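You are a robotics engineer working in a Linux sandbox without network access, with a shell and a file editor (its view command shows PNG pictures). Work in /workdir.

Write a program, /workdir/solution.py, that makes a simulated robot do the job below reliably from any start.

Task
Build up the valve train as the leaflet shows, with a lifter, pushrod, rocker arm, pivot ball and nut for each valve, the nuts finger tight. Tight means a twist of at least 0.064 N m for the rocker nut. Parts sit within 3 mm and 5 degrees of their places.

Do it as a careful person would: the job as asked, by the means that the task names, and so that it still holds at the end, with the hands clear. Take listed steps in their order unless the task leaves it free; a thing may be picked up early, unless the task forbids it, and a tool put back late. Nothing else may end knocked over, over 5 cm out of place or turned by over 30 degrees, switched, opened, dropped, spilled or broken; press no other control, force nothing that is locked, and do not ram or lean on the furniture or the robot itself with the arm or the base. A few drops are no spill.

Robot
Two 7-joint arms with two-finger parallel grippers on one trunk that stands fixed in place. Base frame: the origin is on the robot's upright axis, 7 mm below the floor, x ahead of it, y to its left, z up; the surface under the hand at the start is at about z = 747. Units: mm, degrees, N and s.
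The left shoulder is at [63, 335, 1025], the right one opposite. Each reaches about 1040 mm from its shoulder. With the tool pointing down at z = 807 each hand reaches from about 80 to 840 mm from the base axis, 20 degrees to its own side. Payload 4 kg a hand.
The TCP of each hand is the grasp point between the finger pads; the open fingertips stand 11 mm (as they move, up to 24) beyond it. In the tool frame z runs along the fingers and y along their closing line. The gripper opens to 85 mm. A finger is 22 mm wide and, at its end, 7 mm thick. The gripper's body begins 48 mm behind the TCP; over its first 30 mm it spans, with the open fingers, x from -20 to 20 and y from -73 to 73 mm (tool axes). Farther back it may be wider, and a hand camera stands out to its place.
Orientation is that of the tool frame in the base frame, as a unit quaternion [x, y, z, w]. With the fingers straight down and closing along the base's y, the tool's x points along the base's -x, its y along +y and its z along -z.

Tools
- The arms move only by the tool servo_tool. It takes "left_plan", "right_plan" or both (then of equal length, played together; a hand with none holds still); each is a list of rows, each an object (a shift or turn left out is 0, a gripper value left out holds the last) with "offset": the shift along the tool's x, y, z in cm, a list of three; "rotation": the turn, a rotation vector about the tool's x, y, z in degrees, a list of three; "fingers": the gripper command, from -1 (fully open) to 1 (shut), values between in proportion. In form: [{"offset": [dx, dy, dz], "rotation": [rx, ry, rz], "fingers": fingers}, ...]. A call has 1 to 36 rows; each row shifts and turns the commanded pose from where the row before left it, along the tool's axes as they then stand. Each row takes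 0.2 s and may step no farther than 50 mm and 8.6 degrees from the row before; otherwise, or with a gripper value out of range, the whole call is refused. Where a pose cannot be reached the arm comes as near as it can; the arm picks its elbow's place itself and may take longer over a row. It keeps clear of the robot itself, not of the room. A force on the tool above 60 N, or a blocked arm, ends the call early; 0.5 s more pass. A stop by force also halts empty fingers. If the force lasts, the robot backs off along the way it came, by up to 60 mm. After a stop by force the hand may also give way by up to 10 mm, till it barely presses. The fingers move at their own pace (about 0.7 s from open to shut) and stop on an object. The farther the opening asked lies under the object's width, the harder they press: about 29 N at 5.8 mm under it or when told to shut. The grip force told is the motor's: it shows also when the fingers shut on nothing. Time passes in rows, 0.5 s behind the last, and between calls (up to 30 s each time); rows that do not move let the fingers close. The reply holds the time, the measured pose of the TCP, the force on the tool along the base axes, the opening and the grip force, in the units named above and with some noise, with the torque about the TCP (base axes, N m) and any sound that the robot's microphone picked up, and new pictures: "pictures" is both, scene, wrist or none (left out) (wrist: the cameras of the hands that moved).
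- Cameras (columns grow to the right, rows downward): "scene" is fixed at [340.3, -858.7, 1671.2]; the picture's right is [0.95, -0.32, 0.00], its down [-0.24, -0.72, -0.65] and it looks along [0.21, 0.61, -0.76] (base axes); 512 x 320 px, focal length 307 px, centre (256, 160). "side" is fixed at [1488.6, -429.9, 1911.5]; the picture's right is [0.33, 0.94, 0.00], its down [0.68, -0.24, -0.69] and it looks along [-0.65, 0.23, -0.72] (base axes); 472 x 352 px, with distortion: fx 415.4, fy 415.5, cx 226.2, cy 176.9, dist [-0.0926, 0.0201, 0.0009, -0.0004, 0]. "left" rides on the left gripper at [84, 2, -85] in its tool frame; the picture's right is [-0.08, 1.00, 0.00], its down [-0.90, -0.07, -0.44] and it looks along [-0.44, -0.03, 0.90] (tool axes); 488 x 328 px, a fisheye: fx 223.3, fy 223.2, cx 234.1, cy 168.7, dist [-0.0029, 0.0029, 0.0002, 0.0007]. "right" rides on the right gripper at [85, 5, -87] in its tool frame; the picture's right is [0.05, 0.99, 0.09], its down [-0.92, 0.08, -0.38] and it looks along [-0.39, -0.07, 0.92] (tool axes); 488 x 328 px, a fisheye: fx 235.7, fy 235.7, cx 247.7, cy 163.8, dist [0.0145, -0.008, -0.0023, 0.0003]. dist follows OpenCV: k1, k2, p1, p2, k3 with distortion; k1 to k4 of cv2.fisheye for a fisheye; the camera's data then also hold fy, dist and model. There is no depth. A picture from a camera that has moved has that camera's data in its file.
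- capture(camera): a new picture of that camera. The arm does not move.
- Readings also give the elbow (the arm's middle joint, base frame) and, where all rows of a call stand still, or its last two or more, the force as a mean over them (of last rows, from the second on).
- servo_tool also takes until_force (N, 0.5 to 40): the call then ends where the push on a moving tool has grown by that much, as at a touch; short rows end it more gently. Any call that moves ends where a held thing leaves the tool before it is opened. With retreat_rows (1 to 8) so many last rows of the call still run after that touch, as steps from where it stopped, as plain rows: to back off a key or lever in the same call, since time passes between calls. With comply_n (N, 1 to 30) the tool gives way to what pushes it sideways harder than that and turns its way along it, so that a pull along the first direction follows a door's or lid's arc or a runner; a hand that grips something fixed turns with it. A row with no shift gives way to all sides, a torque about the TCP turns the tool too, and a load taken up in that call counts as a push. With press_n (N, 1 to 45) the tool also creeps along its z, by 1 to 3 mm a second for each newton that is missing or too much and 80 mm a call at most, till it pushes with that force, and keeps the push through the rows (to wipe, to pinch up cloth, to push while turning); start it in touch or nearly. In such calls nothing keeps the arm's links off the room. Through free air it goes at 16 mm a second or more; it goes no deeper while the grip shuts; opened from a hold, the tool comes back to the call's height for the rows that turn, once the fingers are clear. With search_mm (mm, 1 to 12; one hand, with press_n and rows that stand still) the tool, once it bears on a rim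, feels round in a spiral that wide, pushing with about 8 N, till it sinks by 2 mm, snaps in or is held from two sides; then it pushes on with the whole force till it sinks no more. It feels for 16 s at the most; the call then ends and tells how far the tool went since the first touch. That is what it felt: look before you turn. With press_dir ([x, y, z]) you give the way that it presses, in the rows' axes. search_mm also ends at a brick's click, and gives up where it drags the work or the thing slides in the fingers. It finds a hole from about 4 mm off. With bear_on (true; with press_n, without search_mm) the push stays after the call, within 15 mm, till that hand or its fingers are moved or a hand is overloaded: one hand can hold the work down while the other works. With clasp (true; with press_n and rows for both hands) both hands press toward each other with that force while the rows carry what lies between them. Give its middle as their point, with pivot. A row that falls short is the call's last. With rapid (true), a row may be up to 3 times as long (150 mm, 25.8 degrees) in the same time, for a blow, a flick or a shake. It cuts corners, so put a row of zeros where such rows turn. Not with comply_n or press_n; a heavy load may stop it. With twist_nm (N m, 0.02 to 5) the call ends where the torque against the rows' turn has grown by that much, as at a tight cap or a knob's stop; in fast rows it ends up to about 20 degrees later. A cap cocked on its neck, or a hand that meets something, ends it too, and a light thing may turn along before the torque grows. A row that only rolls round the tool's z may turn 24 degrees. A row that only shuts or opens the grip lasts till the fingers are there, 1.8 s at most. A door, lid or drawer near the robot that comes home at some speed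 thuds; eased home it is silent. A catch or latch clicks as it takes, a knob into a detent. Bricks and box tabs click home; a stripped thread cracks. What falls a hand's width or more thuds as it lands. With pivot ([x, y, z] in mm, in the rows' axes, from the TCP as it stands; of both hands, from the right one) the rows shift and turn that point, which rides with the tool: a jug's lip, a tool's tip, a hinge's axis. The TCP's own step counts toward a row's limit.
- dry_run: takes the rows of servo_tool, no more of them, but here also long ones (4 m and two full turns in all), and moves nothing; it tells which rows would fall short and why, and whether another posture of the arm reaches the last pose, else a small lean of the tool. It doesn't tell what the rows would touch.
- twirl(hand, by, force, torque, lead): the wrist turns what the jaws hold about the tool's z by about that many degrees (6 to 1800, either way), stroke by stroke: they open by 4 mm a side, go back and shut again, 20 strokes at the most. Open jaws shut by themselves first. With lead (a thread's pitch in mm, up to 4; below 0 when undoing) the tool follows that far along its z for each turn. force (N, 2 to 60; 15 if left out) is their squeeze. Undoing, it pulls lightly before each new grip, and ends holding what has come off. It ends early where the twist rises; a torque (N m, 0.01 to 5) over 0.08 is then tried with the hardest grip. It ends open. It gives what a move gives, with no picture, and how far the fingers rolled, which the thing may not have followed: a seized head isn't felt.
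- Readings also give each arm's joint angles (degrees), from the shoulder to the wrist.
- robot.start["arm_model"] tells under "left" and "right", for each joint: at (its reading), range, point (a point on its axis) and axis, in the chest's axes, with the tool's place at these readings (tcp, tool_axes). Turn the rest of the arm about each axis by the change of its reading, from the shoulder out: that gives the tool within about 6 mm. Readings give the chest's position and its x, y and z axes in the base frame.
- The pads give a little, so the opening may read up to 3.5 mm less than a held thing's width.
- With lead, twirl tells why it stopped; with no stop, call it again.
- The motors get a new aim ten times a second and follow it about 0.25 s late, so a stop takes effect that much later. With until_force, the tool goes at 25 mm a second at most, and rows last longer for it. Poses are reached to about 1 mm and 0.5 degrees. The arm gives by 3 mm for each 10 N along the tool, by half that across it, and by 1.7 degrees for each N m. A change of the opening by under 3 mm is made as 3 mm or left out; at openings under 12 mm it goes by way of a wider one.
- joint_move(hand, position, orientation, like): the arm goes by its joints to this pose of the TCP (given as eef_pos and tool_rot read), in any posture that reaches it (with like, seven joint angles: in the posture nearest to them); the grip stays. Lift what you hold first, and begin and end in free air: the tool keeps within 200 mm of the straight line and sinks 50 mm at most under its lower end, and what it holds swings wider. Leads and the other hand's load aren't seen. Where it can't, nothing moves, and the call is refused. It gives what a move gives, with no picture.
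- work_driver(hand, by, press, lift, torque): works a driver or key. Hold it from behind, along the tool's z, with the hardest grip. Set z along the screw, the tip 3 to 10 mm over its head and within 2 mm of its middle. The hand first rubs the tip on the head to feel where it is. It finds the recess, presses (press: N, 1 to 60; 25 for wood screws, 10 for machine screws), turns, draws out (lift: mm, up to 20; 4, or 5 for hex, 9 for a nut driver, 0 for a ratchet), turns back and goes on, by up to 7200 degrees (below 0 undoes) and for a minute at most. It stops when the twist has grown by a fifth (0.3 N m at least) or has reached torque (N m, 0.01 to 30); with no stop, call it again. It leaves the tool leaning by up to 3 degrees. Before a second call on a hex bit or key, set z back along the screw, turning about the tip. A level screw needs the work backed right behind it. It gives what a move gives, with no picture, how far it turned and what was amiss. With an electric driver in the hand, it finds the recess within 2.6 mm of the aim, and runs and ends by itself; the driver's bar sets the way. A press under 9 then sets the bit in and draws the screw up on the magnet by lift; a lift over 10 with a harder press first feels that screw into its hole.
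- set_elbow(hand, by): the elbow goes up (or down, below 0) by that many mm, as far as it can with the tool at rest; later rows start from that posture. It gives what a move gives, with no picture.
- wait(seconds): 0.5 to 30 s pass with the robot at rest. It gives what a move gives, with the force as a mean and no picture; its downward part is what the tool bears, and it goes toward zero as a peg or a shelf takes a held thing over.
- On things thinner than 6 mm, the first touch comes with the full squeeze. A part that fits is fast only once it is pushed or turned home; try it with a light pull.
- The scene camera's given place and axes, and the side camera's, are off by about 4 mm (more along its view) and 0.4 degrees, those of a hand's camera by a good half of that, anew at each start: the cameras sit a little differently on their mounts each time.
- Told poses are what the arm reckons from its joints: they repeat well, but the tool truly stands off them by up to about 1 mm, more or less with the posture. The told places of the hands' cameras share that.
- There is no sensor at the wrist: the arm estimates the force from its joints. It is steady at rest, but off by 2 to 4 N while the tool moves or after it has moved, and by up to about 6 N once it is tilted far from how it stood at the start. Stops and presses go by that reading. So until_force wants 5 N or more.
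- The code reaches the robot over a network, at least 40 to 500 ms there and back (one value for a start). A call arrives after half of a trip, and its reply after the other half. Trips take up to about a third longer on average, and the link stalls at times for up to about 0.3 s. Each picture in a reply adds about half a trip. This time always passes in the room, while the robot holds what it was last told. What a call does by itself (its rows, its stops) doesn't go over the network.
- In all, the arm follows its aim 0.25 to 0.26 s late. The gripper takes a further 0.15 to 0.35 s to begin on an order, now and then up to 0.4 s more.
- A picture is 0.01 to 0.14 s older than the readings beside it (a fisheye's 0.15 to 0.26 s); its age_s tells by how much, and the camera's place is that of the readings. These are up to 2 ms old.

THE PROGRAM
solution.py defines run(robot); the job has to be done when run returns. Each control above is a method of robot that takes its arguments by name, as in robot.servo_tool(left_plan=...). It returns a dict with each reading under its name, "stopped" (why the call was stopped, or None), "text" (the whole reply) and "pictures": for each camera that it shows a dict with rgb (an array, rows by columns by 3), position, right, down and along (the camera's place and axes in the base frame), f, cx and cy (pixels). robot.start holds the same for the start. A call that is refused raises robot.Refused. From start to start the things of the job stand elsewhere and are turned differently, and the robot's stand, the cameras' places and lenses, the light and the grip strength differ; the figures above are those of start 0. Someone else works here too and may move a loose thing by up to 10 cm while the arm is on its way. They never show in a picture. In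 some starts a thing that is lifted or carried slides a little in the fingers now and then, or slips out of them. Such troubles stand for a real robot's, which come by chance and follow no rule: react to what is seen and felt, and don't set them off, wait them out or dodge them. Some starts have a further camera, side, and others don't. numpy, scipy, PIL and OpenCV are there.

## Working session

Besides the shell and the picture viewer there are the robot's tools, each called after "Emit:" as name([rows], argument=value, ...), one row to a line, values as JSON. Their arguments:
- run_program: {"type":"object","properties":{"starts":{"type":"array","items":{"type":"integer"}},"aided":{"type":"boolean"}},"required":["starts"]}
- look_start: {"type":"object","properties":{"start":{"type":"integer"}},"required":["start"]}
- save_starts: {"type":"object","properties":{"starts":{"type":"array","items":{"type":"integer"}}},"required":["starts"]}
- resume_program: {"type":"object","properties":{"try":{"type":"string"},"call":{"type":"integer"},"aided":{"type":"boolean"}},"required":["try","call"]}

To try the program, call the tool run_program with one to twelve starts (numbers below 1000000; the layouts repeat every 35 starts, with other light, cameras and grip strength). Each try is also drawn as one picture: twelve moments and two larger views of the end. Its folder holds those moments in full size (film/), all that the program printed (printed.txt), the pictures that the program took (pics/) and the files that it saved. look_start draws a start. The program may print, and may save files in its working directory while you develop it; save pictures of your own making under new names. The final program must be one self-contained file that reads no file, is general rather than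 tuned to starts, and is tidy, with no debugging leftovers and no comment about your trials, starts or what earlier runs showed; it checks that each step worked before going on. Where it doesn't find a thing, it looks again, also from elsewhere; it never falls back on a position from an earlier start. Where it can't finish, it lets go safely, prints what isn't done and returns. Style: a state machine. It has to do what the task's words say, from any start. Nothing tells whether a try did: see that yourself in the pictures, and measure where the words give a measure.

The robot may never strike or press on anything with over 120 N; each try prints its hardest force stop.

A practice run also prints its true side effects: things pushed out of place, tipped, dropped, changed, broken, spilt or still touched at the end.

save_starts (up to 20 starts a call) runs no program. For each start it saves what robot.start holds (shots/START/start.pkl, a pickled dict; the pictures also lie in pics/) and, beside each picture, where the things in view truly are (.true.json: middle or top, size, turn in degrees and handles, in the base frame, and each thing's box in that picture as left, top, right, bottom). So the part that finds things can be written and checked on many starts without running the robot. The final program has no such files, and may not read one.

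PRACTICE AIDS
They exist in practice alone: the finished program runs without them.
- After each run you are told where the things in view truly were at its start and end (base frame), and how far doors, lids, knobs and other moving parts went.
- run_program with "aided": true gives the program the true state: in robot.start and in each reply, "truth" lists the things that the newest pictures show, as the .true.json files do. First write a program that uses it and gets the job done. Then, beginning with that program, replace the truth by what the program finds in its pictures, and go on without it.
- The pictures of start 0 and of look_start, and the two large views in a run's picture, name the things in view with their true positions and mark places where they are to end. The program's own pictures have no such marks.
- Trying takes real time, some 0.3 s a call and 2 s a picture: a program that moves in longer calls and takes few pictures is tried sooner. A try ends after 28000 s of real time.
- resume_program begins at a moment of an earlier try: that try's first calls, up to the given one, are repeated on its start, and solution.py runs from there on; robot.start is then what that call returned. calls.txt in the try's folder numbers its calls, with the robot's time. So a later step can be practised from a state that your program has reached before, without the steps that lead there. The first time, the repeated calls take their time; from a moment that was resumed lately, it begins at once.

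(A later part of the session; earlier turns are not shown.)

Emit:
run_program(starts=[143,144,145,146,147,148,149,150,151,152,153,154])

```text
start 143: the program ran to its end; ended at 891 s after 419 calls; force stops 0; side effects: none; picture: runs/050_start143/film.png
truly, at the start (base frame, mm): hydraulic lifter middle [372.0, 99.0, 765.0], turned -160.0 degrees; pushrod middle [448.0, 205.0, 807.0], turned -73.0 degrees; pressed rocker arm middle [707.0, -284.0, 740.0], turned 84.0 degrees; pivot ball middle [332.0, -218.0, 737.0], turned -116.0 degrees; hydraulic lifter middle [467.0, -26.0, 763.0], turned -175.0 degrees; pushrod middle [462.0, 160.0, 807.0], turned -73.0 degrees; pressed rocker arm middle [381.0, -276.0, 740.0], turned -22.0 degrees; pivot ball middle [362.0, -156.0, 737.0], turned -58.0 degrees; hydraulic lifter middle [376.0, -39.0, 755.0], turned -36.0 degrees; pushrod middle [476.0, 115.0, 807.0], turned -73.0 degrees; pressed rocker arm middle [420.0, -169.0, 743.0], turned 13.0 degrees; pivot ball middle [477.0, -524.0, 746.0], turned -147.0 degrees; hydraulic lifter middle [675.0, -49.0, 755.0], turned 39.0 degrees; pushrod middle [489.0, 71.0, 807.0], turned -73.0 degrees; pressed rocker arm middle [333.0, -447.0, 746.0], turned 108.0 degrees; pivot ball middle [647.0, -194.0, 737.0], turned 116.0 degrees
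truly, at the end (base frame, mm): hydraulic lifter middle [372.0, 99.0, 765.0], turned -160.0 degrees; pushrod middle [448.0, 205.0, 807.0], turned -73.0 degrees; pressed rocker arm middle [707.0, -284.0, 740.0], turned 84.0 degrees; pivot ball middle [332.0, -218.0, 737.0], turned -116.0 degrees; hydraulic lifter middle [467.0, -26.0, 763.0], turned -175.0 degrees; pushrod middle [462.0, 160.0, 807.0], turned -73.0 degrees; pressed rocker arm middle [381.0, -276.0, 740.0], turned -22.0 degrees; pivot ball middle [362.0, -156.0, 737.0], turned -58.0 degrees; hydraulic lifter middle [376.0, -39.0, 755.0], turned -36.0 degrees; pushrod middle [476.0, 115.0, 807.0], turned -73.0 degrees; pressed rocker arm middle [420.0, -169.0, 743.0], turned 13.0 degrees; pivot ball middle [477.0, -524.0, 746.0], turned -147.0 degrees; hydraulic lifter middle [675.0, -49.0, 755.0], turned 39.0 degrees; pushrod middle [489.0, 71.0, 807.0], turned -73.0 degrees; pressed rocker arm middle [333.0, -447.0, 746.0], turned 108.0 degrees; pivot ball middle [647.0, -194.0, 737.0], turned 116.0 degrees
SURVEY: the engine does not show clearly
SURVEY: the engine does not show clearly
SURVEY: the engine does not show clearly
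SURVEY: the engine does not show clearly
SURVEY: the engine does not show clearly
SURVEY: the engine does not show clearly
Not done: 4 x lifter not put on
Not done: 4 x pushrod not put on
Not done: 4 x rocker arm not put on
Not done: 4 x pivot ball not put on
Not done: 4 x nut not put on
Not done: 4 x rocker arm not seen square under a tight nut

start 144: the program ran to its end; ended at 2407 s after 770 calls; force stops 0; side effects: none; picture: runs/050_start144/film.png
truly, at the start (base frame, mm): hydraulic lifter middle [568.0, 161.0, 773.0], turned 117.0 degrees; pushrod middle [477.0, 324.0, 829.0], turned -95.0 degrees; pressed rocker arm middle [644.0, -316.0, 756.0], turned -38.0 degrees; pivot ball middle [355.0, -267.0, 763.0], turned -15.0 degrees; hydraulic lifter middle [517.0, 231.0, 773.0], turned -21.0 degrees; pushrod middle [473.0, 272.0, 829.0], turned -95.0 degrees; pressed rocker arm middle [362.0, -409.0, 767.0], turned -59.0 degrees; pivot ball middle [590.0, -143.0, 753.0], turned 33.0 degrees; hydraulic lifter middle [281.0, -84.0, 773.0], turned -22.0 degrees; pushrod middle [469.0, 221.0, 829.0], turned -95.0 degrees; pressed rocker arm middle [462.0, -507.0, 756.0], turned 98.0 degrees; pivot ball middle [326.0, -146.0, 753.0], turned 6.0 degrees; hydraulic lifter middle [248.0, 122.0, 773.0], turned 10.0 degrees; pushrod middle [464.0, 170.0, 829.0], turned -95.0 degrees; pressed rocker arm middle [280.0, -318.0, 756.0], turned -101.0 degrees; pivot ball middle [569.0, -404.0, 763.0], turned -3.0 degrees
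truly, at the end (base frame, mm): hydraulic lifter middle [407.0, -90.0, 802.0], turned 103.0 degrees; pushrod middle [425.0, -90.0, 889.0], turned 76.0 degrees; pressed rocker arm middle [474.0, -28.0, 960.0], turned -88.0 degrees; pivot ball middle [468.0, -88.0, 959.0], turned -26.0 degrees; hydraulic lifter middle [408.0, -143.0, 802.0], turned -145.0 degrees; pushrod middle [427.0, -143.0, 889.0], turned 77.0 degrees; pressed rocker arm middle [477.0, -141.0, 960.0], turned -88.0 degrees; hydraulic lifter middle [403.0, 23.0, 802.0], turned -10.0 degrees; pushrod middle [424.0, -30.0, 889.0], turned 101.0 degrees; pressed rocker arm middle [471.0, 25.0, 960.0], turned -88.0 degrees; pivot ball middle [466.0, -29.0, 959.0], turned 57.0 degrees; hydraulic lifter middle [405.0, -30.0, 802.0], turned 176.0 degrees; pushrod middle [422.0, 24.0, 889.0], turned 90.0 degrees; pressed rocker arm middle [474.0, -88.0, 960.0], turned -88.0 degrees; pivot ball middle [470.0, -142.0, 959.0], turned -115.0 degrees; rocker nut middle [465.0, 25.0, 978.0], turned -101.0 degrees
Done: every part is in its place, and every nut is down and finger tight

start 145: the program ran to its end; ended at 3241 s after 1142 calls; force stops 0; side effects: none; picture: runs/050_start145/film.png
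truly, at the start (base frame, mm): hydraulic lifter middle [586.0, 396.0, 757.0], turned 63.0 degrees; pushrod middle [547.0, 300.0, 815.0], turned -82.0 degrees; pressed rocker arm middle [498.0, -403.0, 750.0], turned -61.0 degrees; pivot ball middle [680.0, -410.0, 736.0], turned 164.0 degrees; hydraulic lifter middle [669.0, 205.0, 757.0], turned 31.0 degrees; pushrod middle [554.0, 247.0, 815.0], turned -82.0 degrees; pressed rocker arm middle [571.0, -415.0, 750.0], turned 167.0 degrees; pivot ball middle [492.0, -214.0, 745.0], turned 179.0 degrees; hydraulic lifter middle [397.0, -24.0, 757.0], turned 29.0 degrees; pushrod middle [562.0, 194.0, 815.0], turned -82.0 degrees; pressed rocker arm middle [549.0, -574.0, 740.0], turned -136.0 degrees; pivot ball middle [399.0, -306.0, 747.0], turned -175.0 degrees; hydraulic lifter middle [398.0, 125.0, 757.0], turned -14.0 degrees; pushrod middle [570.0, 141.0, 815.0], turned -82.0 degrees; pressed rocker arm middle [414.0, -131.0, 740.0], turned -1.0 degrees; pivot ball middle [382.0, -358.0, 747.0], turned 128.0 degrees
truly, at the end (base frame, mm): hydraulic lifter middle [468.0, -156.0, 787.0], turned 171.0 degrees; pushrod middle [491.0, -39.0, 878.0], turned -116.0 degrees; pressed rocker arm middle [541.0, -103.0, 951.0], turned -93.0 degrees; pivot ball middle [531.0, -158.0, 950.0], turned 155.0 degrees; hydraulic lifter middle [470.0, -100.0, 787.0], turned 79.0 degrees; pushrod middle [494.0, 16.0, 878.0], turned -97.0 degrees; pressed rocker arm middle [544.0, 15.0, 951.0], turned -92.0 degrees; hydraulic lifter middle [474.0, 17.0, 787.0], turned 127.0 degrees; pushrod middle [489.0, -101.0, 878.0], turned -107.0 degrees; pressed rocker arm middle [537.0, -159.0, 951.0], turned -92.0 degrees; pivot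 ball middle [539.0, 15.0, 950.0], turned -69.0 degrees; hydraulic lifter middle [472.0, -38.0, 787.0], turned -102.0 degrees; pushrod middle [487.0, -156.0, 878.0], turned 115.0 degrees; pressed rocker arm middle [542.0, -41.0, 951.0], turned -92.0 degrees; pivot ball middle [533.0, -103.0, 950.0], turned 163.0 degrees; rocker nut middle [539.0, 15.0, 970.0], turned -36.0 degrees
FIT: the left hand fell short: stopped in row 2 (left hand): the held thing left the tool; the commanded pose is now the measured one
SET_DOWN: the right hand fell short: stopped in row 4 (right hand): the held thing left the tool; the commanded pose is now the measured one
FIT: the right hand fell short: stopped (right hand): the held thing left the tool; the commanded pose is now the measured one
Done: every part is in its place, and every nut is down and finger tight

start 146: the program ran to its end; ended at 2265 s after 778 calls; force stops 0; side effects: none; picture: runs/050_start146/film.png
truly, at the start (base frame, mm): hydraulic lifter middle [574.0, 667.0, 765.0], turned 79.0 degrees; pushrod middle [502.0, 633.0, 823.0], turned -82.0 degrees; pressed rocker arm middle [331.0, 186.0, 748.0], turned -159.0 degrees; pivot ball middle [543.0, 83.0, 744.0], turned -83.0 degrees; hydraulic lifter middle [336.0, 304.0, 765.0], turned -127.0 degrees; pushrod middle [509.0, 581.0, 823.0], turned -82.0 degrees; pressed rocker arm middle [687.0, -26.0, 748.0], turned 123.0 degrees; pivot ball middle [356.0, -190.0, 744.0], turned 84.0 degrees; hydraulic lifter middle [456.0, 384.0, 773.0], turned 76.0 degrees; pushrod middle [515.0, 528.0, 823.0], turned -82.0 degrees; pressed rocker arm middle [528.0, -199.0, 748.0], turned 55.0 degrees; hydraulic lifter middle [296.0, 656.0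, 765.0], turned -95.0 degrees; pushrod middle [522.0, 476.0, 823.0], turned -82.0 degrees; pressed rocker arm middle [413.0, 122.0, 755.0], turned -123.0 degrees; pivot ball middle [675.0, 190.0, 744.0], turned -130.0 degrees; rocker nut middle [578.0, -25.0, 757.0], turned 132.0 degrees
truly, at the end (base frame, mm): hydraulic lifter middle [451.0, 167.0, 794.0], turned -167.0 degrees; pushrod middle [471.0, 169.0, 884.0], turned -57.0 degrees; pressed rocker arm middle [516.0, 228.0, 957.0], turned -85.0 degrees; pivot ball middle [501.0, 343.0, 956.0], turned 12.0 degrees; hydraulic lifter middle [442.0, 283.0, 794.0], turned 141.0 degrees; pushrod middle [466.0, 224.0, 884.0], turned 95.0 degrees; pressed rocker arm middle [508.0, 343.0, 957.0], turned -85.0 degrees; pivot ball middle [510.0, 227.0, 956.0], turned 164.0 degrees; hydraulic lifter middle [438.0, 338.0, 794.0], turned 106.0 degrees; pushrod middle [461.0, 285.0, 884.0], turned -120.0 degrees; pressed rocker arm middle [520.0, 172.0, 957.0], turned -85.0 degrees; pivot ball middle [514.0, 172.0, 956.0], turned -62.0 degrees; hydraulic lifter middle [447.0, 222.0, 794.0], turned -180.0 degrees; pushrod middle [457.0, 340.0, 884.0], turned 109.0 degrees; pressed rocker arm middle [512.0, 289.0, 957.0], turned -85.0 degrees; rocker nut middle [501.0, 343.0, 976.0], turned -70.0 degrees
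Done: every part is in its place, and every nut is down and finger tight

start 147: the program ran to its end; ended at 2571 s after 872 calls; force stops 0; side effects: none; picture: runs/050_start147/film.png
truly, at the start (base frame, mm): hydraulic lifter middle [567.0, -16.0, 785.0], turned -132.0 degrees; pushrod middle [696.0, 206.0, 835.0], turned -92.0 degrees; pressed rocker arm middle [815.0, -302.0, 759.0], turned -31.0 degrees; pivot ball middle [402.0, -284.0, 756.0], turned -133.0 degrees; hydraulic lifter middle [493.0, -47.0, 761.0], turned -99.0 degrees; pushrod middle [694.0, 153.0, 835.0], turned -92.0 degrees; pressed rocker arm middle [421.0, -474.0, 765.0], turned -134.0 degrees; pivot ball middle [464.0, -411.0, 766.0], turned 80.0 degrees; hydraulic lifter middle [714.0, 177.0, 787.0], turned -11.0 degrees; pushrod middle [691.0, 100.0, 835.0], turned -92.0 degrees; pressed rocker arm middle [500.0, -644.0, 759.0], turned -148.0 degrees; pivot ball middle [655.0, -466.0, 766.0], turned -74.0 degrees; hydraulic lifter middle [486.0, 111.0, 776.0], turned 50.0 degrees; pushrod middle [689.0, 47.0, 835.0], turned -92.0 degrees; pressed rocker arm middle [658.0, -565.0, 770.0], turned -175.0 degrees; pivot ball middle [477.0, -155.0, 756.0], turned -111.0 degrees
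truly, at the end (base frame, mm): hydraulic lifter middle [555.0, -187.0, 806.0], turned -95.0 degrees; pushrod middle [588.0, -74.0, 896.0], turned 10.0 degrees; pressed rocker arm middle [632.0, -135.0, 969.0], turned -97.0 degrees; pivot ball middle [625.0, -134.0, 969.0], turned 32.0 degrees; hydraulic lifter middle [569.0, -72.0, 806.0], turned 101.0 degrees; pushrod middle [581.0, -129.0, 897.0], turned -112.0 degrees; pressed rocker arm middle [639.0, -80.0, 969.0], turned -97.0 degrees; pivot ball middle [618.0, -195.0, 969.0], turned 13.0 degrees; hydraulic lifter middle [548.0, -242.0, 806.0], turned 55.0 degrees; pushrod middle [573.0, -190.0, 896.0], turned -110.0 degrees; pressed rocker arm middle [617.0, -250.0, 969.0], turned -97.0 degrees; pivot ball middle [611.0, -250.0, 969.0], turned -30.0 degrees; hydraulic lifter middle [562.0, -126.0, 806.0], turned 117.0 degrees; pushrod middle [567.0, -244.0, 896.0], turned -97.0 degrees; pressed rocker arm middle [624.0, -197.0, 969.0], turned -97.0 degrees; pivot ball middle [632.0, -80.0, 969.0], turned -165.0 degrees
Done: every part is in its place, and every nut is down and finger tight

start 148: the program ran to its end; ended at 2595 s after 807 calls; force stops 0; side effects: none; picture: runs/050_start148/film.png
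truly, at the start (base frame, mm): hydraulic lifter middle [573.0, 188.0, 758.0], turned -48.0 degrees; pushrod middle [489.0, 178.0, 815.0], turned -76.0 degrees; pressed rocker arm middle [493.0, -372.0, 752.0], turned 150.0 degrees; pivot ball middle [585.0, -263.0, 747.0], turned -73.0 degrees; hydraulic lifter middle [354.0, -141.0, 758.0], turned 93.0 degrees; pushrod middle [491.0, 126.0, 815.0], turned -78.0 degrees; pressed rocker arm middle [327.0, -577.0, 742.0], turned 29.0 degrees; pivot ball middle [554.0, -456.0, 749.0], turned -6.0 degrees; hydraulic lifter middle [311.0, -67.0, 758.0], turned 5.0 degrees; pushrod middle [515.0, 79.0, 815.0], turned -76.0 degrees; pressed rocker arm middle [325.0, -444.0, 743.0], turned -105.0 degrees; pivot ball middle [291.0, -363.0, 738.0], turned -135.0 degrees; hydraulic lifter middle [303.0, -144.0, 758.0], turned -163.0 degrees; pushrod middle [528.0, 29.0, 815.0], turned -76.0 degrees; pressed rocker arm middle [641.0, -330.0, 742.0], turned 5.0 degrees; pivot ball middle [351.0, -652.0, 738.0], turned -119.0 degrees
truly, at the end (base frame, mm): hydraulic lifter middle [436.0, -273.0, 787.0], turned 39.0 degrees; pushrod middle [460.0, -108.0, 874.0], turned -102.0 degrees; pressed rocker arm middle [505.0, -222.0, 945.0], turned -92.0 degrees; hydraulic lifter middle [440.0, -160.0, 787.0], turned 104.0 degrees; pushrod middle [458.0, -161.0, 875.0], turned -107.0 degrees; pressed rocker arm middle [510.0, -109.0, 945.0], turned -92.0 degrees; pivot ball middle [499.0, -222.0, 944.0], turned 19.0 degrees; hydraulic lifter middle [441.0, -107.0, 787.0], turned 167.0 degrees; pushrod middle [456.0, -220.0, 875.0], turned -113.0 degrees; pressed rocker arm middle [502.0, -274.0, 945.0], turned -91.0 degrees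; pivot ball middle [501.0, -162.0, 944.0], turned -160.0 degrees; hydraulic lifter middle [438.0, -220.0, 787.0], turned 34.0 degrees; pushrod middle [455.0, -274.0, 874.0], turned -117.0 degrees; pressed rocker arm middle [507.0, -162.0, 945.0], turned -92.0 degrees; pivot ball middle [498.0, -275.0, 944.0], turned -19.0 degrees; rocker nut middle [498.0, -275.0, 963.0], turned 151.0 degrees
PICK: the fingers met something above the rocker arm
Done: every part is in its place, and every nut is down and finger tight

start 149: the program ran to its end; ended at 2819 s after 1003 calls; force stops 0; side effects: none; picture: runs/050_start149/film.png
truly, at the start (base frame, mm): hydraulic lifter middle [544.0, 417.0, 768.0], turned -90.0 degrees; pushrod middle [467.0, 357.0, 826.0], turned -90.0 degrees; pressed rocker arm middle [339.0, -133.0, 752.0], turned -48.0 degrees; pivot ball middle [461.0, -126.0, 757.0], turned 135.0 degrees; hydraulic lifter middle [362.0, 209.0, 779.0], turned -81.0 degrees; pushrod middle [467.0, 305.0, 826.0], turned -90.0 degrees; pressed rocker arm middle [344.0, 56.0, 755.0], turned 23.0 degrees; pivot ball middle [627.0, -219.0, 748.0], turned 33.0 degrees; hydraulic lifter middle [260.0, 254.0, 768.0], turned -92.0 degrees; pushrod middle [467.0, 253.0, 826.0], turned -90.0 degrees; pressed rocker arm middle [527.0, -141.0, 760.0], turned -82.0 degrees; pivot ball middle [327.0, -63.0, 748.0], turned 18.0 degrees; hydraulic lifter middle [553.0, 300.0, 768.0], turned -113.0 degrees; pushrod middle [466.0, 201.0, 826.0], turned -90.0 degrees; pressed rocker arm middle [383.0, -223.0, 762.0], turned -109.0 degrees; pivot ball middle [240.0, -144.0, 748.0], turned 83.0 degrees
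truly, at the end (base frame, mm): hydraulic lifter middle [397.0, -70.0, 798.0], turned -34.0 degrees; pushrod middle [416.0, -71.0, 886.0], turned 114.0 degrees; pressed rocker arm middle [469.0, 97.0, 958.0], turned -92.0 degrees; pivot ball middle [462.0, 43.0, 957.0], turned 32.0 degrees; hydraulic lifter middle [401.0, 98.0, 798.0], turned -128.0 degrees; pushrod middle [417.0, -16.0, 886.0], turned 85.0 degrees; pressed rocker arm middle [467.0, 43.0, 958.0], turned -92.0 degrees; pivot ball middle [459.0, -71.0, 957.0], turned 60.0 degrees; hydraulic lifter middle [400.0, 44.0, 798.0], turned 130.0 degrees; pushrod middle [419.0, 44.0, 886.0], turned 88.0 degrees; pressed rocker arm middle [465.0, -17.0, 958.0], turned -91.0 degrees; pivot ball middle [464.0, 97.0, 957.0], turned 25.0 degrees; hydraulic lifter middle [398.0, -16.0, 798.0], turned 132.0 degrees; pushrod middle [420.0, 98.0, 886.0], turned 89.0 degrees; pressed rocker arm middle [464.0, -71.0, 958.0], turned -92.0 degrees; pivot ball middle [461.0, -17.0, 957.0], turned -103.0 degrees
PICK: the fingers stand 0 mm apart on a part 21 mm wide
Done: every part is in its place, and every nut is down and finger tight

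start 150: the program ran to its end; ended at 2417 s after 825 calls; force stops 0; side effects: none; picture: runs/050_start150/film.png
truly, at the start (base frame, mm): hydraulic lifter middle [502.0, 454.0, 756.0], turned 89.0 degrees; pushrod middle [550.0, 333.0, 807.0], turned -74.0 degrees; pressed rocker arm middle [411.0, -421.0, 740.0], turned 104.0 degrees; pivot ball middle [742.0, -240.0, 737.0], turned 14.0 degrees; hydraulic lifter middle [674.0, 148.0, 756.0], turned -113.0 degrees; pushrod middle [563.0, 288.0, 807.0], turned -74.0 degrees; pressed rocker arm middle [424.0, -21.0, 740.0], turned 70.0 degrees; pivot ball middle [536.0, -444.0, 737.0], turned -129.0 degrees; hydraulic lifter middle [657.0, 377.0, 756.0], turned 140.0 degrees; pushrod middle [576.0, 243.0, 807.0], turned -74.0 degrees; pressed rocker arm middle [651.0, -464.0, 740.0], turned 151.0 degrees; pivot ball middle [633.0, -174.0, 747.0], turned 74.0 degrees; hydraulic lifter middle [681.0, 260.0, 756.0], turned 122.0 degrees; pushrod middle [589.0, 198.0, 807.0], turned -74.0 degrees; pressed rocker arm middle [674.0, -307.0, 750.0], turned -108.0 degrees; pivot ball middle [608.0, -351.0, 747.0], turned -4.0 degrees
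truly, at the end (base frame, mm): 
Done: every part is in its place, and every nut is down and finger tight

start 151: the program ran to its end; ended at 3084 s after 1082 calls; force stops 0; side effects: none; picture: runs/050_start151/film.png
truly, at the start (base frame, mm): hydraulic lifter middle [339.0, 330.0, 769.0], turned -140.0 degrees; pushrod middle [509.0, 363.0, 827.0], turned -95.0 degrees; pressed rocker arm middle [632.0, -293.0, 752.0], turned -29.0 degrees; pivot ball middle [556.0, -276.0, 759.0], turned -94.0 degrees; hydraulic lifter middle [557.0, 255.0, 769.0], turned 65.0 degrees; pushrod middle [505.0, 311.0, 827.0], turned -95.0 degrees; pressed rocker arm middle [374.0, 23.0, 757.0], turned 172.0 degrees; pivot ball middle [338.0, -311.0, 759.0], turned 73.0 degrees; hydraulic lifter middle [435.0, 131.0, 778.0], turned -160.0 degrees; pushrod middle [500.0, 258.0, 827.0], turned -95.0 degrees; pressed rocker arm middle [363.0, -130.0, 756.0], turned 49.0 degrees; pivot ball middle [458.0, -177.0, 752.0], turned -9.0 degrees; hydraulic lifter middle [559.0, 213.0, 769.0], turned -176.0 degrees; pushrod middle [496.0, 206.0, 827.0], turned -95.0 degrees; pressed rocker arm middle [287.0, -230.0, 752.0], turned -19.0 degrees; pivot ball middle [393.0, -221.0, 759.0], turned -7.0 degrees
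truly, at the end (base frame, mm): hydraulic lifter middle [421.0, -92.0, 799.0], turned 100.0 degrees; pushrod middle [440.0, -92.0, 889.0], turned 71.0 degrees; pressed rocker arm middle [493.0, 78.0, 961.0], turned -91.0 degrees; pivot ball middle [485.0, -38.0, 960.0], turned -69.0 degrees; hydraulic lifter middle [422.0, -37.0, 799.0], turned -58.0 degrees; pushrod middle [441.0, -37.0, 889.0], turned 86.0 degrees; pressed rocker arm middle [491.0, 22.0, 961.0], turned -91.0 degrees; pivot ball middle [487.0, 23.0, 961.0], turned -147.0 degrees; hydraulic lifter middle [423.0, 24.0, 799.0], turned -70.0 degrees; pushrod middle [442.0, 23.0, 889.0], turned 105.0 degrees; pressed rocker arm middle [492.0, -38.0, 961.0], turned -91.0 degrees; hydraulic lifter middle [424.0, 79.0, 799.0], turned -79.0 degrees; pushrod middle [443.0, 78.0, 889.0], turned 89.0 degrees; pressed rocker arm middle [491.0, -93.0, 961.0], turned -91.0 degrees; pivot ball middle [484.0, -93.0, 961.0], turned -120.0 degrees; rocker nut middle [485.0, -38.0, 980.0], turned 126.0 degrees
FIT: the pivot ball does not go down into its place
FIT: the pivot ball has turned in the fingers
PICK: the pivot ball is no longer where it was
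Done: every part is in its place, and every nut is down and finger tight

start 152: the program ran to its end; ended at 3195 s after 1531 calls; force stops 0; side effects: none; picture: runs/050_start152/film.png
truly, at the start (base frame, mm): hydraulic lifter middle [589.0, -219.0, 775.0], turned 10.0 degrees; pushrod middle [562.0, -26.0, 822.0], turned -100.0 degrees; pressed rocker arm middle [681.0, -428.0, 751.0], turned 177.0 degrees; pivot ball middle [391.0, -243.0, 748.0], turned -35.0 degrees; hydraulic lifter middle [480.0, 58.0, 767.0], turned -151.0 degrees; pushrod middle [553.0, -75.0, 822.0], turned -100.0 degrees; pressed rocker arm middle [712.0, -761.0, 751.0], turned -134.0 degrees; pivot ball middle [503.0, -584.0, 758.0], turned -162.0 degrees; hydraulic lifter middle [356.0, -126.0, 767.0], turned -56.0 degrees; pushrod middle [545.0, -124.0, 822.0], turned -100.0 degrees; pressed rocker arm middle [619.0, -600.0, 761.0], turned 96.0 degrees; pivot ball middle [419.0, -729.0, 758.0], turned -134.0 degrees; hydraulic lifter middle [630.0, -129.0, 767.0], turned 66.0 degrees; pushrod middle [536.0, -174.0, 822.0], turned -100.0 degrees; pressed rocker arm middle [384.0, -606.0, 752.0], turned 128.0 degrees; pivot ball middle [430.0, -631.0, 758.0], turned 55.0 degrees
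truly, at the end (base frame, mm): hydraulic lifter middle [481.0, -446.0, 795.0], turned 178.0 degrees; pushrod middle [498.0, -336.0, 880.0], turned -70.0 degrees; pressed rocker arm middle [546.0, -284.0, 949.0], turned -89.0 degrees; pivot ball middle [-142.0, -139.0, 51.0], turned 59.0 degrees; hydraulic lifter middle [480.0, -337.0, 795.0], turned 139.0 degrees; pushrod middle [498.0, -285.0, 880.0], turned 147.0 degrees; pressed rocker arm middle [548.0, -446.0, 949.0], turned -90.0 degrees; pivot ball middle [540.0, -394.0, 948.0], turned -66.0 degrees; hydraulic lifter middle [480.0, -394.0, 795.0], turned 118.0 degrees; pushrod middle [499.0, -395.0, 880.0], turned -89.0 degrees; pressed rocker arm middle [545.0, -336.0, 949.0], turned -89.0 degrees; pivot ball middle [541.0, -446.0, 948.0], turned 8.0 degrees; hydraulic lifter middle [480.0, -284.0, 795.0], turned -89.0 degrees; pushrod middle [499.0, -446.0, 880.0], turned -84.0 degrees; pressed rocker arm middle [546.0, -394.0, 949.0], turned -89.0 degrees; pivot ball middle [540.0, -336.0, 948.0], turned 69.0 degrees
PICK: the rocker arm is no longer where it was
FIT: the right hand fell short: stopped in row 4 (right hand): the held thing left the tool; the commanded pose is now the measured one
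FIT: the right hand fell short: stopped in row 7 (right hand): the held thing left the tool; the commanded pose is now the measured one
Not done: 1 x pivot ball not put on
Not done: 4 x nut not put on
Not done: 4 x rocker arm not seen square under a tight nut

start 153: the program ran to its end; ended at 2577 s after 996 calls; force stops 0; side effects: none; picture: runs/050_start153/film.png
truly, at the start (base frame, mm): hydraulic lifter middle [616.0, 350.0, 773.0], turned -47.0 degrees; pushrod middle [724.0, 387.0, 820.0], turned -89.0 degrees; pressed rocker arm middle [892.0, -217.0, 746.0], turned 12.0 degrees; pivot ball middle [544.0, -90.0, 743.0], turned 7.0 degrees; hydraulic lifter middle [780.0, 325.0, 763.0], turned -1.0 degrees; pushrod middle [725.0, 335.0, 820.0], turned -89.0 degrees; pressed rocker arm middle [613.0, -244.0, 757.0], turned -172.0 degrees; pivot ball middle [500.0, -24.0, 743.0], turned 89.0 degrees; hydraulic lifter middle [565.0, -17.0, 763.0], turned -89.0 degrees; pushrod middle [725.0, 283.0, 820.0], turned -89.0 degrees; pressed rocker arm middle [645.0, -429.0, 746.0], turned 131.0 degrees; pivot ball middle [689.0, -350.0, 753.0], turned -147.0 degrees; hydraulic lifter middle [522.0, 68.0, 763.0], turned -24.0 degrees; pushrod middle [726.0, 230.0, 820.0], turned -89.0 degrees; pressed rocker arm middle [702.0, -205.0, 757.0], turned 1.0 degrees; pivot ball middle [769.0, -405.0, 746.0], turned -115.0 degrees
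truly, at the end (base frame, mm): hydraulic lifter middle [623.0, -97.0, 792.0], turned -145.0 degrees; pushrod middle [643.0, 18.0, 881.0], turned -55.0 degrees; pressed rocker arm middle [693.0, 17.0, 953.0], turned -91.0 degrees; pivot ball middle [686.0, -44.0, 952.0], turned -62.0 degrees; hydraulic lifter middle [624.0, -43.0, 792.0], turned -75.0 degrees; pushrod middle [644.0, 72.0, 881.0], turned -125.0 degrees; pressed rocker arm middle [693.0, -43.0, 953.0], turned -90.0 degrees; pivot ball middle [687.0, 17.0, 952.0], turned 1.0 degrees; hydraulic lifter middle [625.0, 72.0, 792.0], turned -111.0 degrees; pushrod middle [643.0, -43.0, 881.0], turned -41.0 degrees; pressed rocker arm middle [693.0, -98.0, 953.0], turned -90.0 degrees; pivot ball middle [686.0, -98.0, 952.0], turned -159.0 degrees; hydraulic lifter middle [624.0, 18.0, 792.0], turned -131.0 degrees; pushrod middle [642.0, -97.0, 881.0], turned -109.0 degrees; pressed rocker arm middle [694.0, 71.0, 953.0], turned -91.0 degrees; pivot ball middle [688.0, 71.0, 952.0], turned -38.0 degrees
PICK: the fingers stand 0 mm apart on a part 20 mm wide
Done: every part is in its place, and every nut is down and finger tight

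start 154: the program ran to its end; ended at 4584 s after 1958 calls; force stops 0; side effects: none; picture: runs/050_start154/film.png
truly, at the start (base frame, mm): hydraulic lifter middle [489.0, 112.0, 766.0], turned -3.0 degrees; pushrod middle [709.0, 246.0, 826.0], turned -105.0 degrees; pressed rocker arm middle [487.0, -260.0, 749.0], turned -60.0 degrees; pivot ball middle [664.0, -248.0, 754.0], turned -48.0 degrees; hydraulic lifter middle [463.0, -129.0, 766.0], turned 145.0 degrees; pushrod middle [696.0, 194.0, 826.0], turned -105.0 degrees; pressed rocker arm middle [489.0, -439.0, 750.0], turned 125.0 degrees; pivot ball middle [813.0, -52.0, 745.0], turned -144.0 degrees; hydraulic lifter middle [435.0, 84.0, 766.0], turned 140.0 degrees; pushrod middle [682.0, 142.0, 826.0], turned -105.0 degrees; pressed rocker arm middle [536.0, -565.0, 749.0], turned -125.0 degrees; pivot ball middle [592.0, -325.0, 756.0], turned 26.0 degrees; hydraulic lifter middle [609.0, 20.0, 775.0], turned 111.0 degrees; pushrod middle [668.0, 89.0, 826.0], turned -105.0 degrees; pressed rocker arm middle [872.0, -323.0, 749.0], turned 179.0 degrees; pivot ball middle [686.0, -604.0, 745.0], turned -17.0 degrees
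truly, at the end (base frame, mm): hydraulic lifter middle [589.0, -156.0, 796.0], turned -96.0 degrees; pushrod middle [595.0, -36.0, 889.0], turned -61.0 degrees; pressed rocker arm middle [647.0, -29.0, 963.0], turned -84.0 degrees; pivot ball middle [639.0, -31.0, 962.0], turned 68.0 degrees; hydraulic lifter middle [582.0, -94.0, 796.0], turned 141.0 degrees; pushrod middle [601.0, -92.0, 888.0], turned -122.0 degrees; pressed rocker arm middle [658.0, -149.0, 963.0], turned -84.0 degrees; pivot ball middle [646.0, -87.0, 962.0], turned 174.0 degrees; hydraulic lifter middle [595.0, -212.0, 796.0], turned 34.0 degrees; pushrod middle [608.0, -154.0, 888.0], turned -103.0 degrees; pressed rocker arm middle [666.0, -204.0, 963.0], turned -84.0 degrees; pivot ball middle [653.0, -149.0, 962.0], turned 61.0 degrees; hydraulic lifter middle [576.0, -38.0, 796.0], turned -164.0 degrees; pushrod middle [614.0, -210.0, 888.0], turned -119.0 degrees; pressed rocker arm middle [653.0, -86.0, 963.0], turned -83.0 degrees; pivot ball middle [659.0, -204.0, 962.0], turned 65.0 degrees
FIT: the left hand fell short: stopped (left hand): the held thing left the tool; the commanded pose is now the measured one
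FIT: the right hand fell short: stopped in row 4 (right hand): the held thing left the tool; the commanded pose is now the measured one
PICK: the pivot ball is no longer where it was
SET_DOWN: the left hand fell short: stopped in row 2 (left hand): the held thing left the tool; the commanded pose is now the measured one
Done: every part is in its place, and every nut is down and finger tight
```

```bash
cd /workdir && ls runs | tail -15 && cat runs/050_start143/printed.txt | head -30 && ls runs/050_start143/pics | head -40 && wc -l src/*.py
```

```text
049_start140
049_start141
049_start142
050_start143
050_start144
050_start145
050_start146
050_start147
050_start148
050_start149
050_start150
050_start151
050_start152
050_start153
050_start154
SURVEY: the engine does not show clearly
SURVEY: the engine does not show clearly
SURVEY: the engine does not show clearly
SURVEY: the engine does not show clearly
SURVEY: the engine does not show clearly
SURVEY: the engine does not show clearly
Not done: 4 x lifter not put on
Not done: 4 x pushrod not put on
Not done: 4 x rocker arm not put on
Not done: 4 x pivot ball not put on
Not done: 4 x nut not put on
Not done: 4 x rocker arm not seen square under a tight nut
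000_left.json
000_left.png
000_right.json
000_right.png
000_scene.json
000_scene.png
000_side.json
000_side.png
011_right.json
011_right.png
015_right.json
015_right.png
019_right.json
019_right.png
023_right.json
023_right.png
026_right.json
026_right.png
030_right.json
030_right.png
034_right.json
034_right.png
038_right.json
038_right.png
048_left.json
048_left.png
055_left.json
055_left.png
058_left.json
058_left.png
062_left.json
062_left.png
066_left.json
066_left.png
069_left.json
069_left.png
074_left.json
074_left.png
080_left.json
080_left.png
   195 src/a_geometry.py
   109 src/b_shapes.py
   270 src/c_vision.py
   228 src/d_arm.py
   148 src/e_ground.py
   138 src/f_parts.py
   346 src/g_finding.py
   206 src/h_bench.py
   246 src/i_planning.py
   475 src/j_steps.py
   337 src/k_job.py
  2698 total
```

```bash
cd /workdir && cat src/c_vision.py
```

```text
# ---------------------------------------------------------------------------- pictures


def ramp(values, none, full):
    return np.clip((values - none) / (full - none), 0, 1)


class Mount:
    """How a camera truly sits against its told place, in its own axes, and how it sees the table's colour."""

    def __init__(self):
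        self.error, self.offset = np.zeros(6), np.eye(4)
        self.wood = None

    def correct(self, error):
        self.error, self.offset = error, shift(error[:3]) @ turn(error[3:])


class View:
    """A picture with its camera."""

    def __init__(self, picture, mount, tool=None):
        self.rgb = np.asarray(picture["rgb"], np.float32)
        self.picture, self.mount, self.tool = picture, mount, tool
        self.told = frame(picture["position"], picture["down"], picture["along"])
        self.focal = float(picture["f"]), float(picture.get("fy", picture["f"]))
        self.centre = float(picture["cx"]) - 0.5, float(picture["cy"]) - 0.5
        self.fisheye = picture.get("model") == "fisheye"
        self.distortion = [float(k) for k in picture.get("dist", ())][:4 if self.fisheye else 2]
        rows, columns = np.indices(self.rgb.shape[:2])
        off_axis = np.hypot(columns - self.centre[0], rows - self.centre[1]) / self.focal[0]
        self.lit = (off_axis < (1.06 if self.fisheye else np.inf)).astype(np.uint8)
        self.clear = self.lit.copy()
        self.screens = []

    @property
    def pose(self):
        return self.told @ self.mount.offset

    @property
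    def eye(self):
        return self.pose[:3, 3]

    def halved(self):
        """The same view with half the resolution."""
        picture = {name: value / 2 if name in ("f", "fy", "cx", "cy") else value
                   for name, value in self.picture.items()}
        picture["rgb"] = cv2.resize(self.rgb, None, fx=0.5, fy=0.5, interpolation=cv2.INTER_AREA)
        view = View(picture, self.mount, self.tool)
        view.clear, view.screens = self.clear[::2, ::2].copy(), self.screens
        return view

    def lens(self, points):
        """The pixels of points given in the camera's frame."""
        x, y, z = points[..., 0], points[..., 1], points[..., 2]
        radius = np.sqrt(x * x + y * y) + 1e-9
        ideal = np.arctan2(radius, z)
        if not self.fisheye:
            ideal = np.tan(np.minimum(ideal, 1.0))
        square, bend = ideal * ideal, 0
        for coefficient in self.distortion[::-1]:
            bend = (bend + coefficient) * square
        stretch = ideal * (1 + bend) / radius
        return np.stack([x * stretch * self.focal[0] + self.centre[0],
                         y * stretch * self.focal[1] + self.centre[1]], -1)

    def project(self, points, offsets=None):
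        """The pixels of points; with offsets, a row of them for each offset."""
        pose = self.pose
        points = (points - pose[:3, 3]) @ pose[:3, :3]
        if offsets is not None:
            points = np.float32(points.T)[:, None] + np.float32((offsets @ pose[:3, :3]).T)[:, :, None]
            points = np.moveaxis(points, 0, -1)
        return self.lens(points)

    def unscreened(self, points, ends=None):
        """Whether no known thing stands between each point and the camera, or else each point's own far end."""
        free, both = np.ones(len(points), bool), np.vstack([points, self.eye if ends is None else ends])
        for shape, pose in self.screens if len(points) else ():
            local = apply(inverse(pose), both)
            if (local.min(0) < shape.high).all() and (local.max(0) > shape.low).all():
                free &= ~shape.hides(local[:len(points)], local[len(points):])
        return free

    def sample(self, pixels, image=None, fingers_too=False):
        """The image's values at these pixels, and whether the pixels show the room."""
        image = self.rgb if image is None else image
        shape, count = pixels.shape[:-1], pixels.size // 2
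        places = np.zeros((count // 128 + 1, 128, 2), np.float32)
        places.reshape(-1)[:pixels.size] = pixels.ravel()
        values = cv2.remap(image, places, None, cv2.INTER_LINEAR, borderMode=cv2.BORDER_REPLICATE)
        clear = cv2.remap(self.lit if fingers_too else self.clear, places, None, cv2.INTER_NEAREST)
        values = values.reshape(-1, *image.shape[2:])[:count]
        return values.reshape(shape + image.shape[2:]), clear.ravel()[:count].reshape(shape) > 0

    def tones(self):
        """For each pixel, on a log scale: its redness, its yellowness and its brightness."""
        red, green, blue = cv2.split(np.log(cv2.GaussianBlur(self.rgb, (0, 0), 0.6) + 10))
        return cv2.merge([red - green, green - blue, np.maximum(np.maximum(red, green), blue)])

    def grounds(self):
        """Which pixels have the colour of the table, and which that of a tray."""
        (redness, yellowness, brightness), usual = cv2.split(self.tones), self.mount.wood
        wood = (np.abs(redness - usual[0]) < 0.12) & (yellowness > 0.6 * usual[1]) & (brightness > usual[2] - 0.8)
        tray = (redness < -0.3) & (yellowness < -0.15)
        return cv2.morphologyEx(np.dstack([wood, tray]).astype(np.float32), cv2.MORPH_OPEN, np.ones((3, 3)))

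    def finishes(self):
        """How much each pixel looks like black oxide, like steel and like yellow zinc, from 0 to 1."""
        (redness, yellowness, brightness), usual = cv2.split(self.tones), self.mount.wood
        darkness = np.float32(usual[2]) - brightness
        black = ramp(darkness, 0.6, 1.4)
        tint = np.hypot(np.minimum(redness - 0.05, 0.3 * redness), yellowness - 0.05)
        steel = ramp(tint, 0.45, 0.15) * ramp(darkness, 1.2, 0.7)
        zinc = ramp(np.abs(redness - 0.15), 0.4, 0.2) * ramp(yellowness, 0.2, 0.5) * ramp(darkness, 1.6, 1.1)
        return cv2.merge([black, steel, zinc])

    def grain(self):
        """The direction across the edge at each pixel, its angle doubled; near unit length at a clear edge."""
        shade = np.log(cv2.GaussianBlur(self.rgb, (0, 0), 0.7) + 25)
        shade = 2 * shade - shade.mean(2, keepdims=True)
        du, dv = (cv2.Scharr(shade, -1, *order, scale=1 / 32) for order in ((1, 0), (0, 1)))
        uu, uv, vv = (du * du).mean(2), (du * dv).mean(2), (dv * dv).mean(2)
        return cv2.merge([uu - vv, 2 * uv]) / (uu + vv + 0.04 ** 2)[..., None]

    def bustle(self):
        """How much edges of unlike direction meet about each pixel."""
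        strength = cv2.GaussianBlur(np.linalg.norm(self.grain, axis=2), (0, 0), 4)
        return strength - np.linalg.norm(cv2.GaussianBlur(self.grain, (0, 0), 4), axis=2)


def match_edges(view, shape, placing, reach):
    """Looks for the shape's edges within so many pixels of where they should show.

    Gives the miss of each in pixels, its weight, and how it depends on the placing's entries.
    """
    points, tangents = shape.outline(inverse(placing)[:3, 3])
    if not len(points):
        return np.zeros(0), np.zeros(0), np.zeros((0, 12))
    seen = apply(placing, points)
    pixels = view.lens(seen)
    slopes = (view.lens(seen[:, None] + 0.1 * np.eye(3)) - pixels[:, None]) / 0.1
    along = unit(np.einsum("nij,ni->nj", slopes, tangents @ placing[:3, :3].T))
    across = along[:, ::-1] * (1, -1)
    steps = np.arange(-reach - 1.5, reach + 1.6, 0.5)
    strip = pixels[:, None] + steps[:, None] * across[:, None]
    strips = np.stack([strip + side * along[:, None] for side in (-1, 0, 1)], 1)
    colours, clear = view.sample(strips, fingers_too=shape is OPEN_PADS)
    profile = colours.mean(1)
    contrast = np.linalg.norm(profile[:, 4:] + profile[:, 3:-1] - profile[:, 1:-3] - profile[:, :-4], axis=2)
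    steps = steps[2:-2]
    before, here, after = contrast[:, :-2], contrast[:, 1:-1], contrast[:, 2:]
    merit = here * (here >= before) * (here > after) * np.exp(-(steps[1:-1] / reach) ** 2)
    pick = np.arange(len(points)), merit.argmax(1)
    before, here, after = before[pick], here[pick], after[pick]
    miss = steps[1:-1][pick[1]] + np.clip(0.25 * (before - after) / (before - 2 * here + after - 1e-6), -0.3, 0.3)
    shown = clear.all((1, 2)) & view.unscreened(apply(view.pose, seen))
    weight = shown * (merit[pick] > 0) * here ** 2 / (here ** 2 + 40 ** 2)
    pull = np.einsum("nij,nj->ni", slopes, across)
    terms = pull[:, :, None] * np.column_stack([points, np.ones(len(points))])[:, None]
    return miss, weight, terms.reshape(-1, 12)


def align(sights, values, leeway, reaches, expected=0.0):
    """Adjusts values until the shapes lie on the edges in the pictures.

    sights(values) lists (view, shape, the shape's pose in that camera's frame); leeway is how
    far each value may be expected to stray.
    """
    values, leeway = np.array(values, float), np.array(leeway, float)
    for reach in reaches:
        current = sights(values)
        probes = [sights(values + 1e-3 * step) for step in np.eye(len(values))]
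        stiffness, push = np.diag(leeway ** -2.0), (expected - values) / leeway ** 2
        rows, misses, weights = [], [], []
        for i, (view, shape, placing) in enumerate(current):
            miss, weight, terms = match_edges(view, shape, placing, reach)
            rates = np.array([(probe[i][2] - placing)[:3].ravel() / 1e-3 for probe in probes])
            rows.append(terms @ rates.T)
            misses.append(miss)
            weights.append(weight)
        rows, misses, weights = np.vstack(rows), np.concatenate(misses), np.concatenate(weights)
        step = np.zeros(len(values))
        for tolerance in (1.0, 0.5, 0.3, 0.3):
            trust = weights / (1 + ((misses - rows @ step) / (tolerance * reach)) ** 2) ** 2
            step = np.linalg.solve(stiffness + rows.T @ (rows * trust[:, None]), push + rows.T @ (trust * misses))
        values += step
    return values


def spot_engine(views, table_z):
    """The rough pose of the engine: where its colours fit the pictures best."""
    points, colours = engine_colours()
    usual = np.log(colours + 20.0)

    def scores(pose, offsets):
        total = np.zeros(len(offsets))
        for view in views:
            shown = ~ENGINE.hides(points, apply(inverse(pose), view.pose[:3, 3]))
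            found, clear = view.sample(view.project(apply(pose, points[shown]) + offsets[:, None]))
            share = clear[..., None] / (clear.sum(1)[:, None, None] + 1e-6)
            a, b = (c - (c * share).sum(1, keepdims=True) for c in (np.log(found + 20), usual[shown][None]))
            a, b = (c - 0.6 * c.mean(2, keepdims=True) for c in (a, b))
            spread = np.sqrt((a * a * share).sum((1, 2)) * (b * b * share).sum((1, 2))) + 0.01
            total += clear.mean(1) * (a * b * share).sum((1, 2)) / spread
        return total

    def best(poses, offsets):
        rated = [(scores(pose, offsets), pose) for pose in poses]
        values, pose = max(rated, key=lambda pair: pair[0].max())
        return shift(offsets[values.argmax()]) @ pose, values.max()

    cells = [shift(x, y, table_z) @ turn(yaw * Z)
             for x in range(350, 851, 150) for y in range(-600, 601, 150) for yaw in range(-45, 46, 15)]
    pose, _ = best(cells, box(range(-60, 66, 25), range(-60, 66, 25), (0,)))
    close = [pose @ turn(yaw * Z) @ scaled(scale) for yaw in range(-12, 13, 3) for scale in (0.93, 1, 1.07)]
    return best(close, box(range(-20, 21, 5), range(-20, 21, 5), (-10, 0, 10)))


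def mask_fingers(view, gap):
    """Marks the pixels that the hand's own fingers cover."""
    placing, view.clear = inverse(view.pose) @ view.tool, view.lit.copy()
    for part in (*finger_links(gap), PALM):
        hull = part[:, None, :3] + (part[:, None, 3:] + 0.5) * box((-1, 1), (-1, 1), (-1, 1))
        pixels = view.lens(apply(placing, hull.reshape(-1, 3)))
        cv2.fillConvexPoly(view.clear, cv2.convexHull(pixels.round().astype(np.int32)), 0)


def spot_pads(views):
    """Roughly how a hand camera is shifted, from where its open fingers show."""
    light = box((11,), (-46.4, 46.4), range(-24, 7, 3))
    dark = np.vstack([box((-7, 0, 7), (-42.5, 42.5), range(-22, 8, 5)), box((11,), (-47, -45, 45, 47), (-31,))])
    shifts = box(range(-9, 10), range(-9, 10), range(-12, 13, 2))
    score = 0
    for view in views:
        placing, shade = inverse(view.told) @ view.tool, np.log(view.rgb.mean(2) + 10)
        a, b = (view.sample(view.lens(apply(placing, p) - shifts[:, None]), shade)[0] for p in (light, dark))
        score = score + a.mean(1) - b.mean(1) - 2 * a.std(1) - 2 * b.std(1)
    return np.concatenate([shifts[score.argmax()], np.zeros(3)])


def calibrate(views, engine, reaches):
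    """Fits the engine's pose and scale together with the mounts of the hand cameras."""
    mounts = list(dict.fromkeys(view.mount for view in views))

    def place(values):
        for i, mount in enumerate(mounts):
            mount.correct(values[5 + 6 * i:11 + 6 * i])
        return shift(values[:3]) @ engine @ turn(values[3] * Z) @ scaled(1 + values[4] / 100)

    def sights(values):
        pose = place(values)
        cameras = [(view, inverse(view.pose)) for view in views]
        return ([(view, ENGINE, camera @ pose) for view, camera in cameras]
                + [(view, OPEN_PADS, camera @ view.tool) for view, camera in cameras])

    values = np.concatenate([np.zeros(5), *(mount.error for mount in mounts)])
    return place(align(sights, values, [30, 30, 30, 10, 10] + len(mounts) * [3, 3, 4, 0.3, 0.3, 0.3], reaches))


def agreement(views, shape, pose):
    """The share of the shape's edges in view that lie on edges in the pictures."""
    matches = [match_edges(view, shape, inverse(view.pose) @ pose, 2) for view in views]
    hits = sum(weight @ (np.abs(miss) < 0.8) for miss, weight, _ in matches)
    return hits / (sum(np.count_nonzero(weight) for _, weight, _ in matches) + 1)
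```

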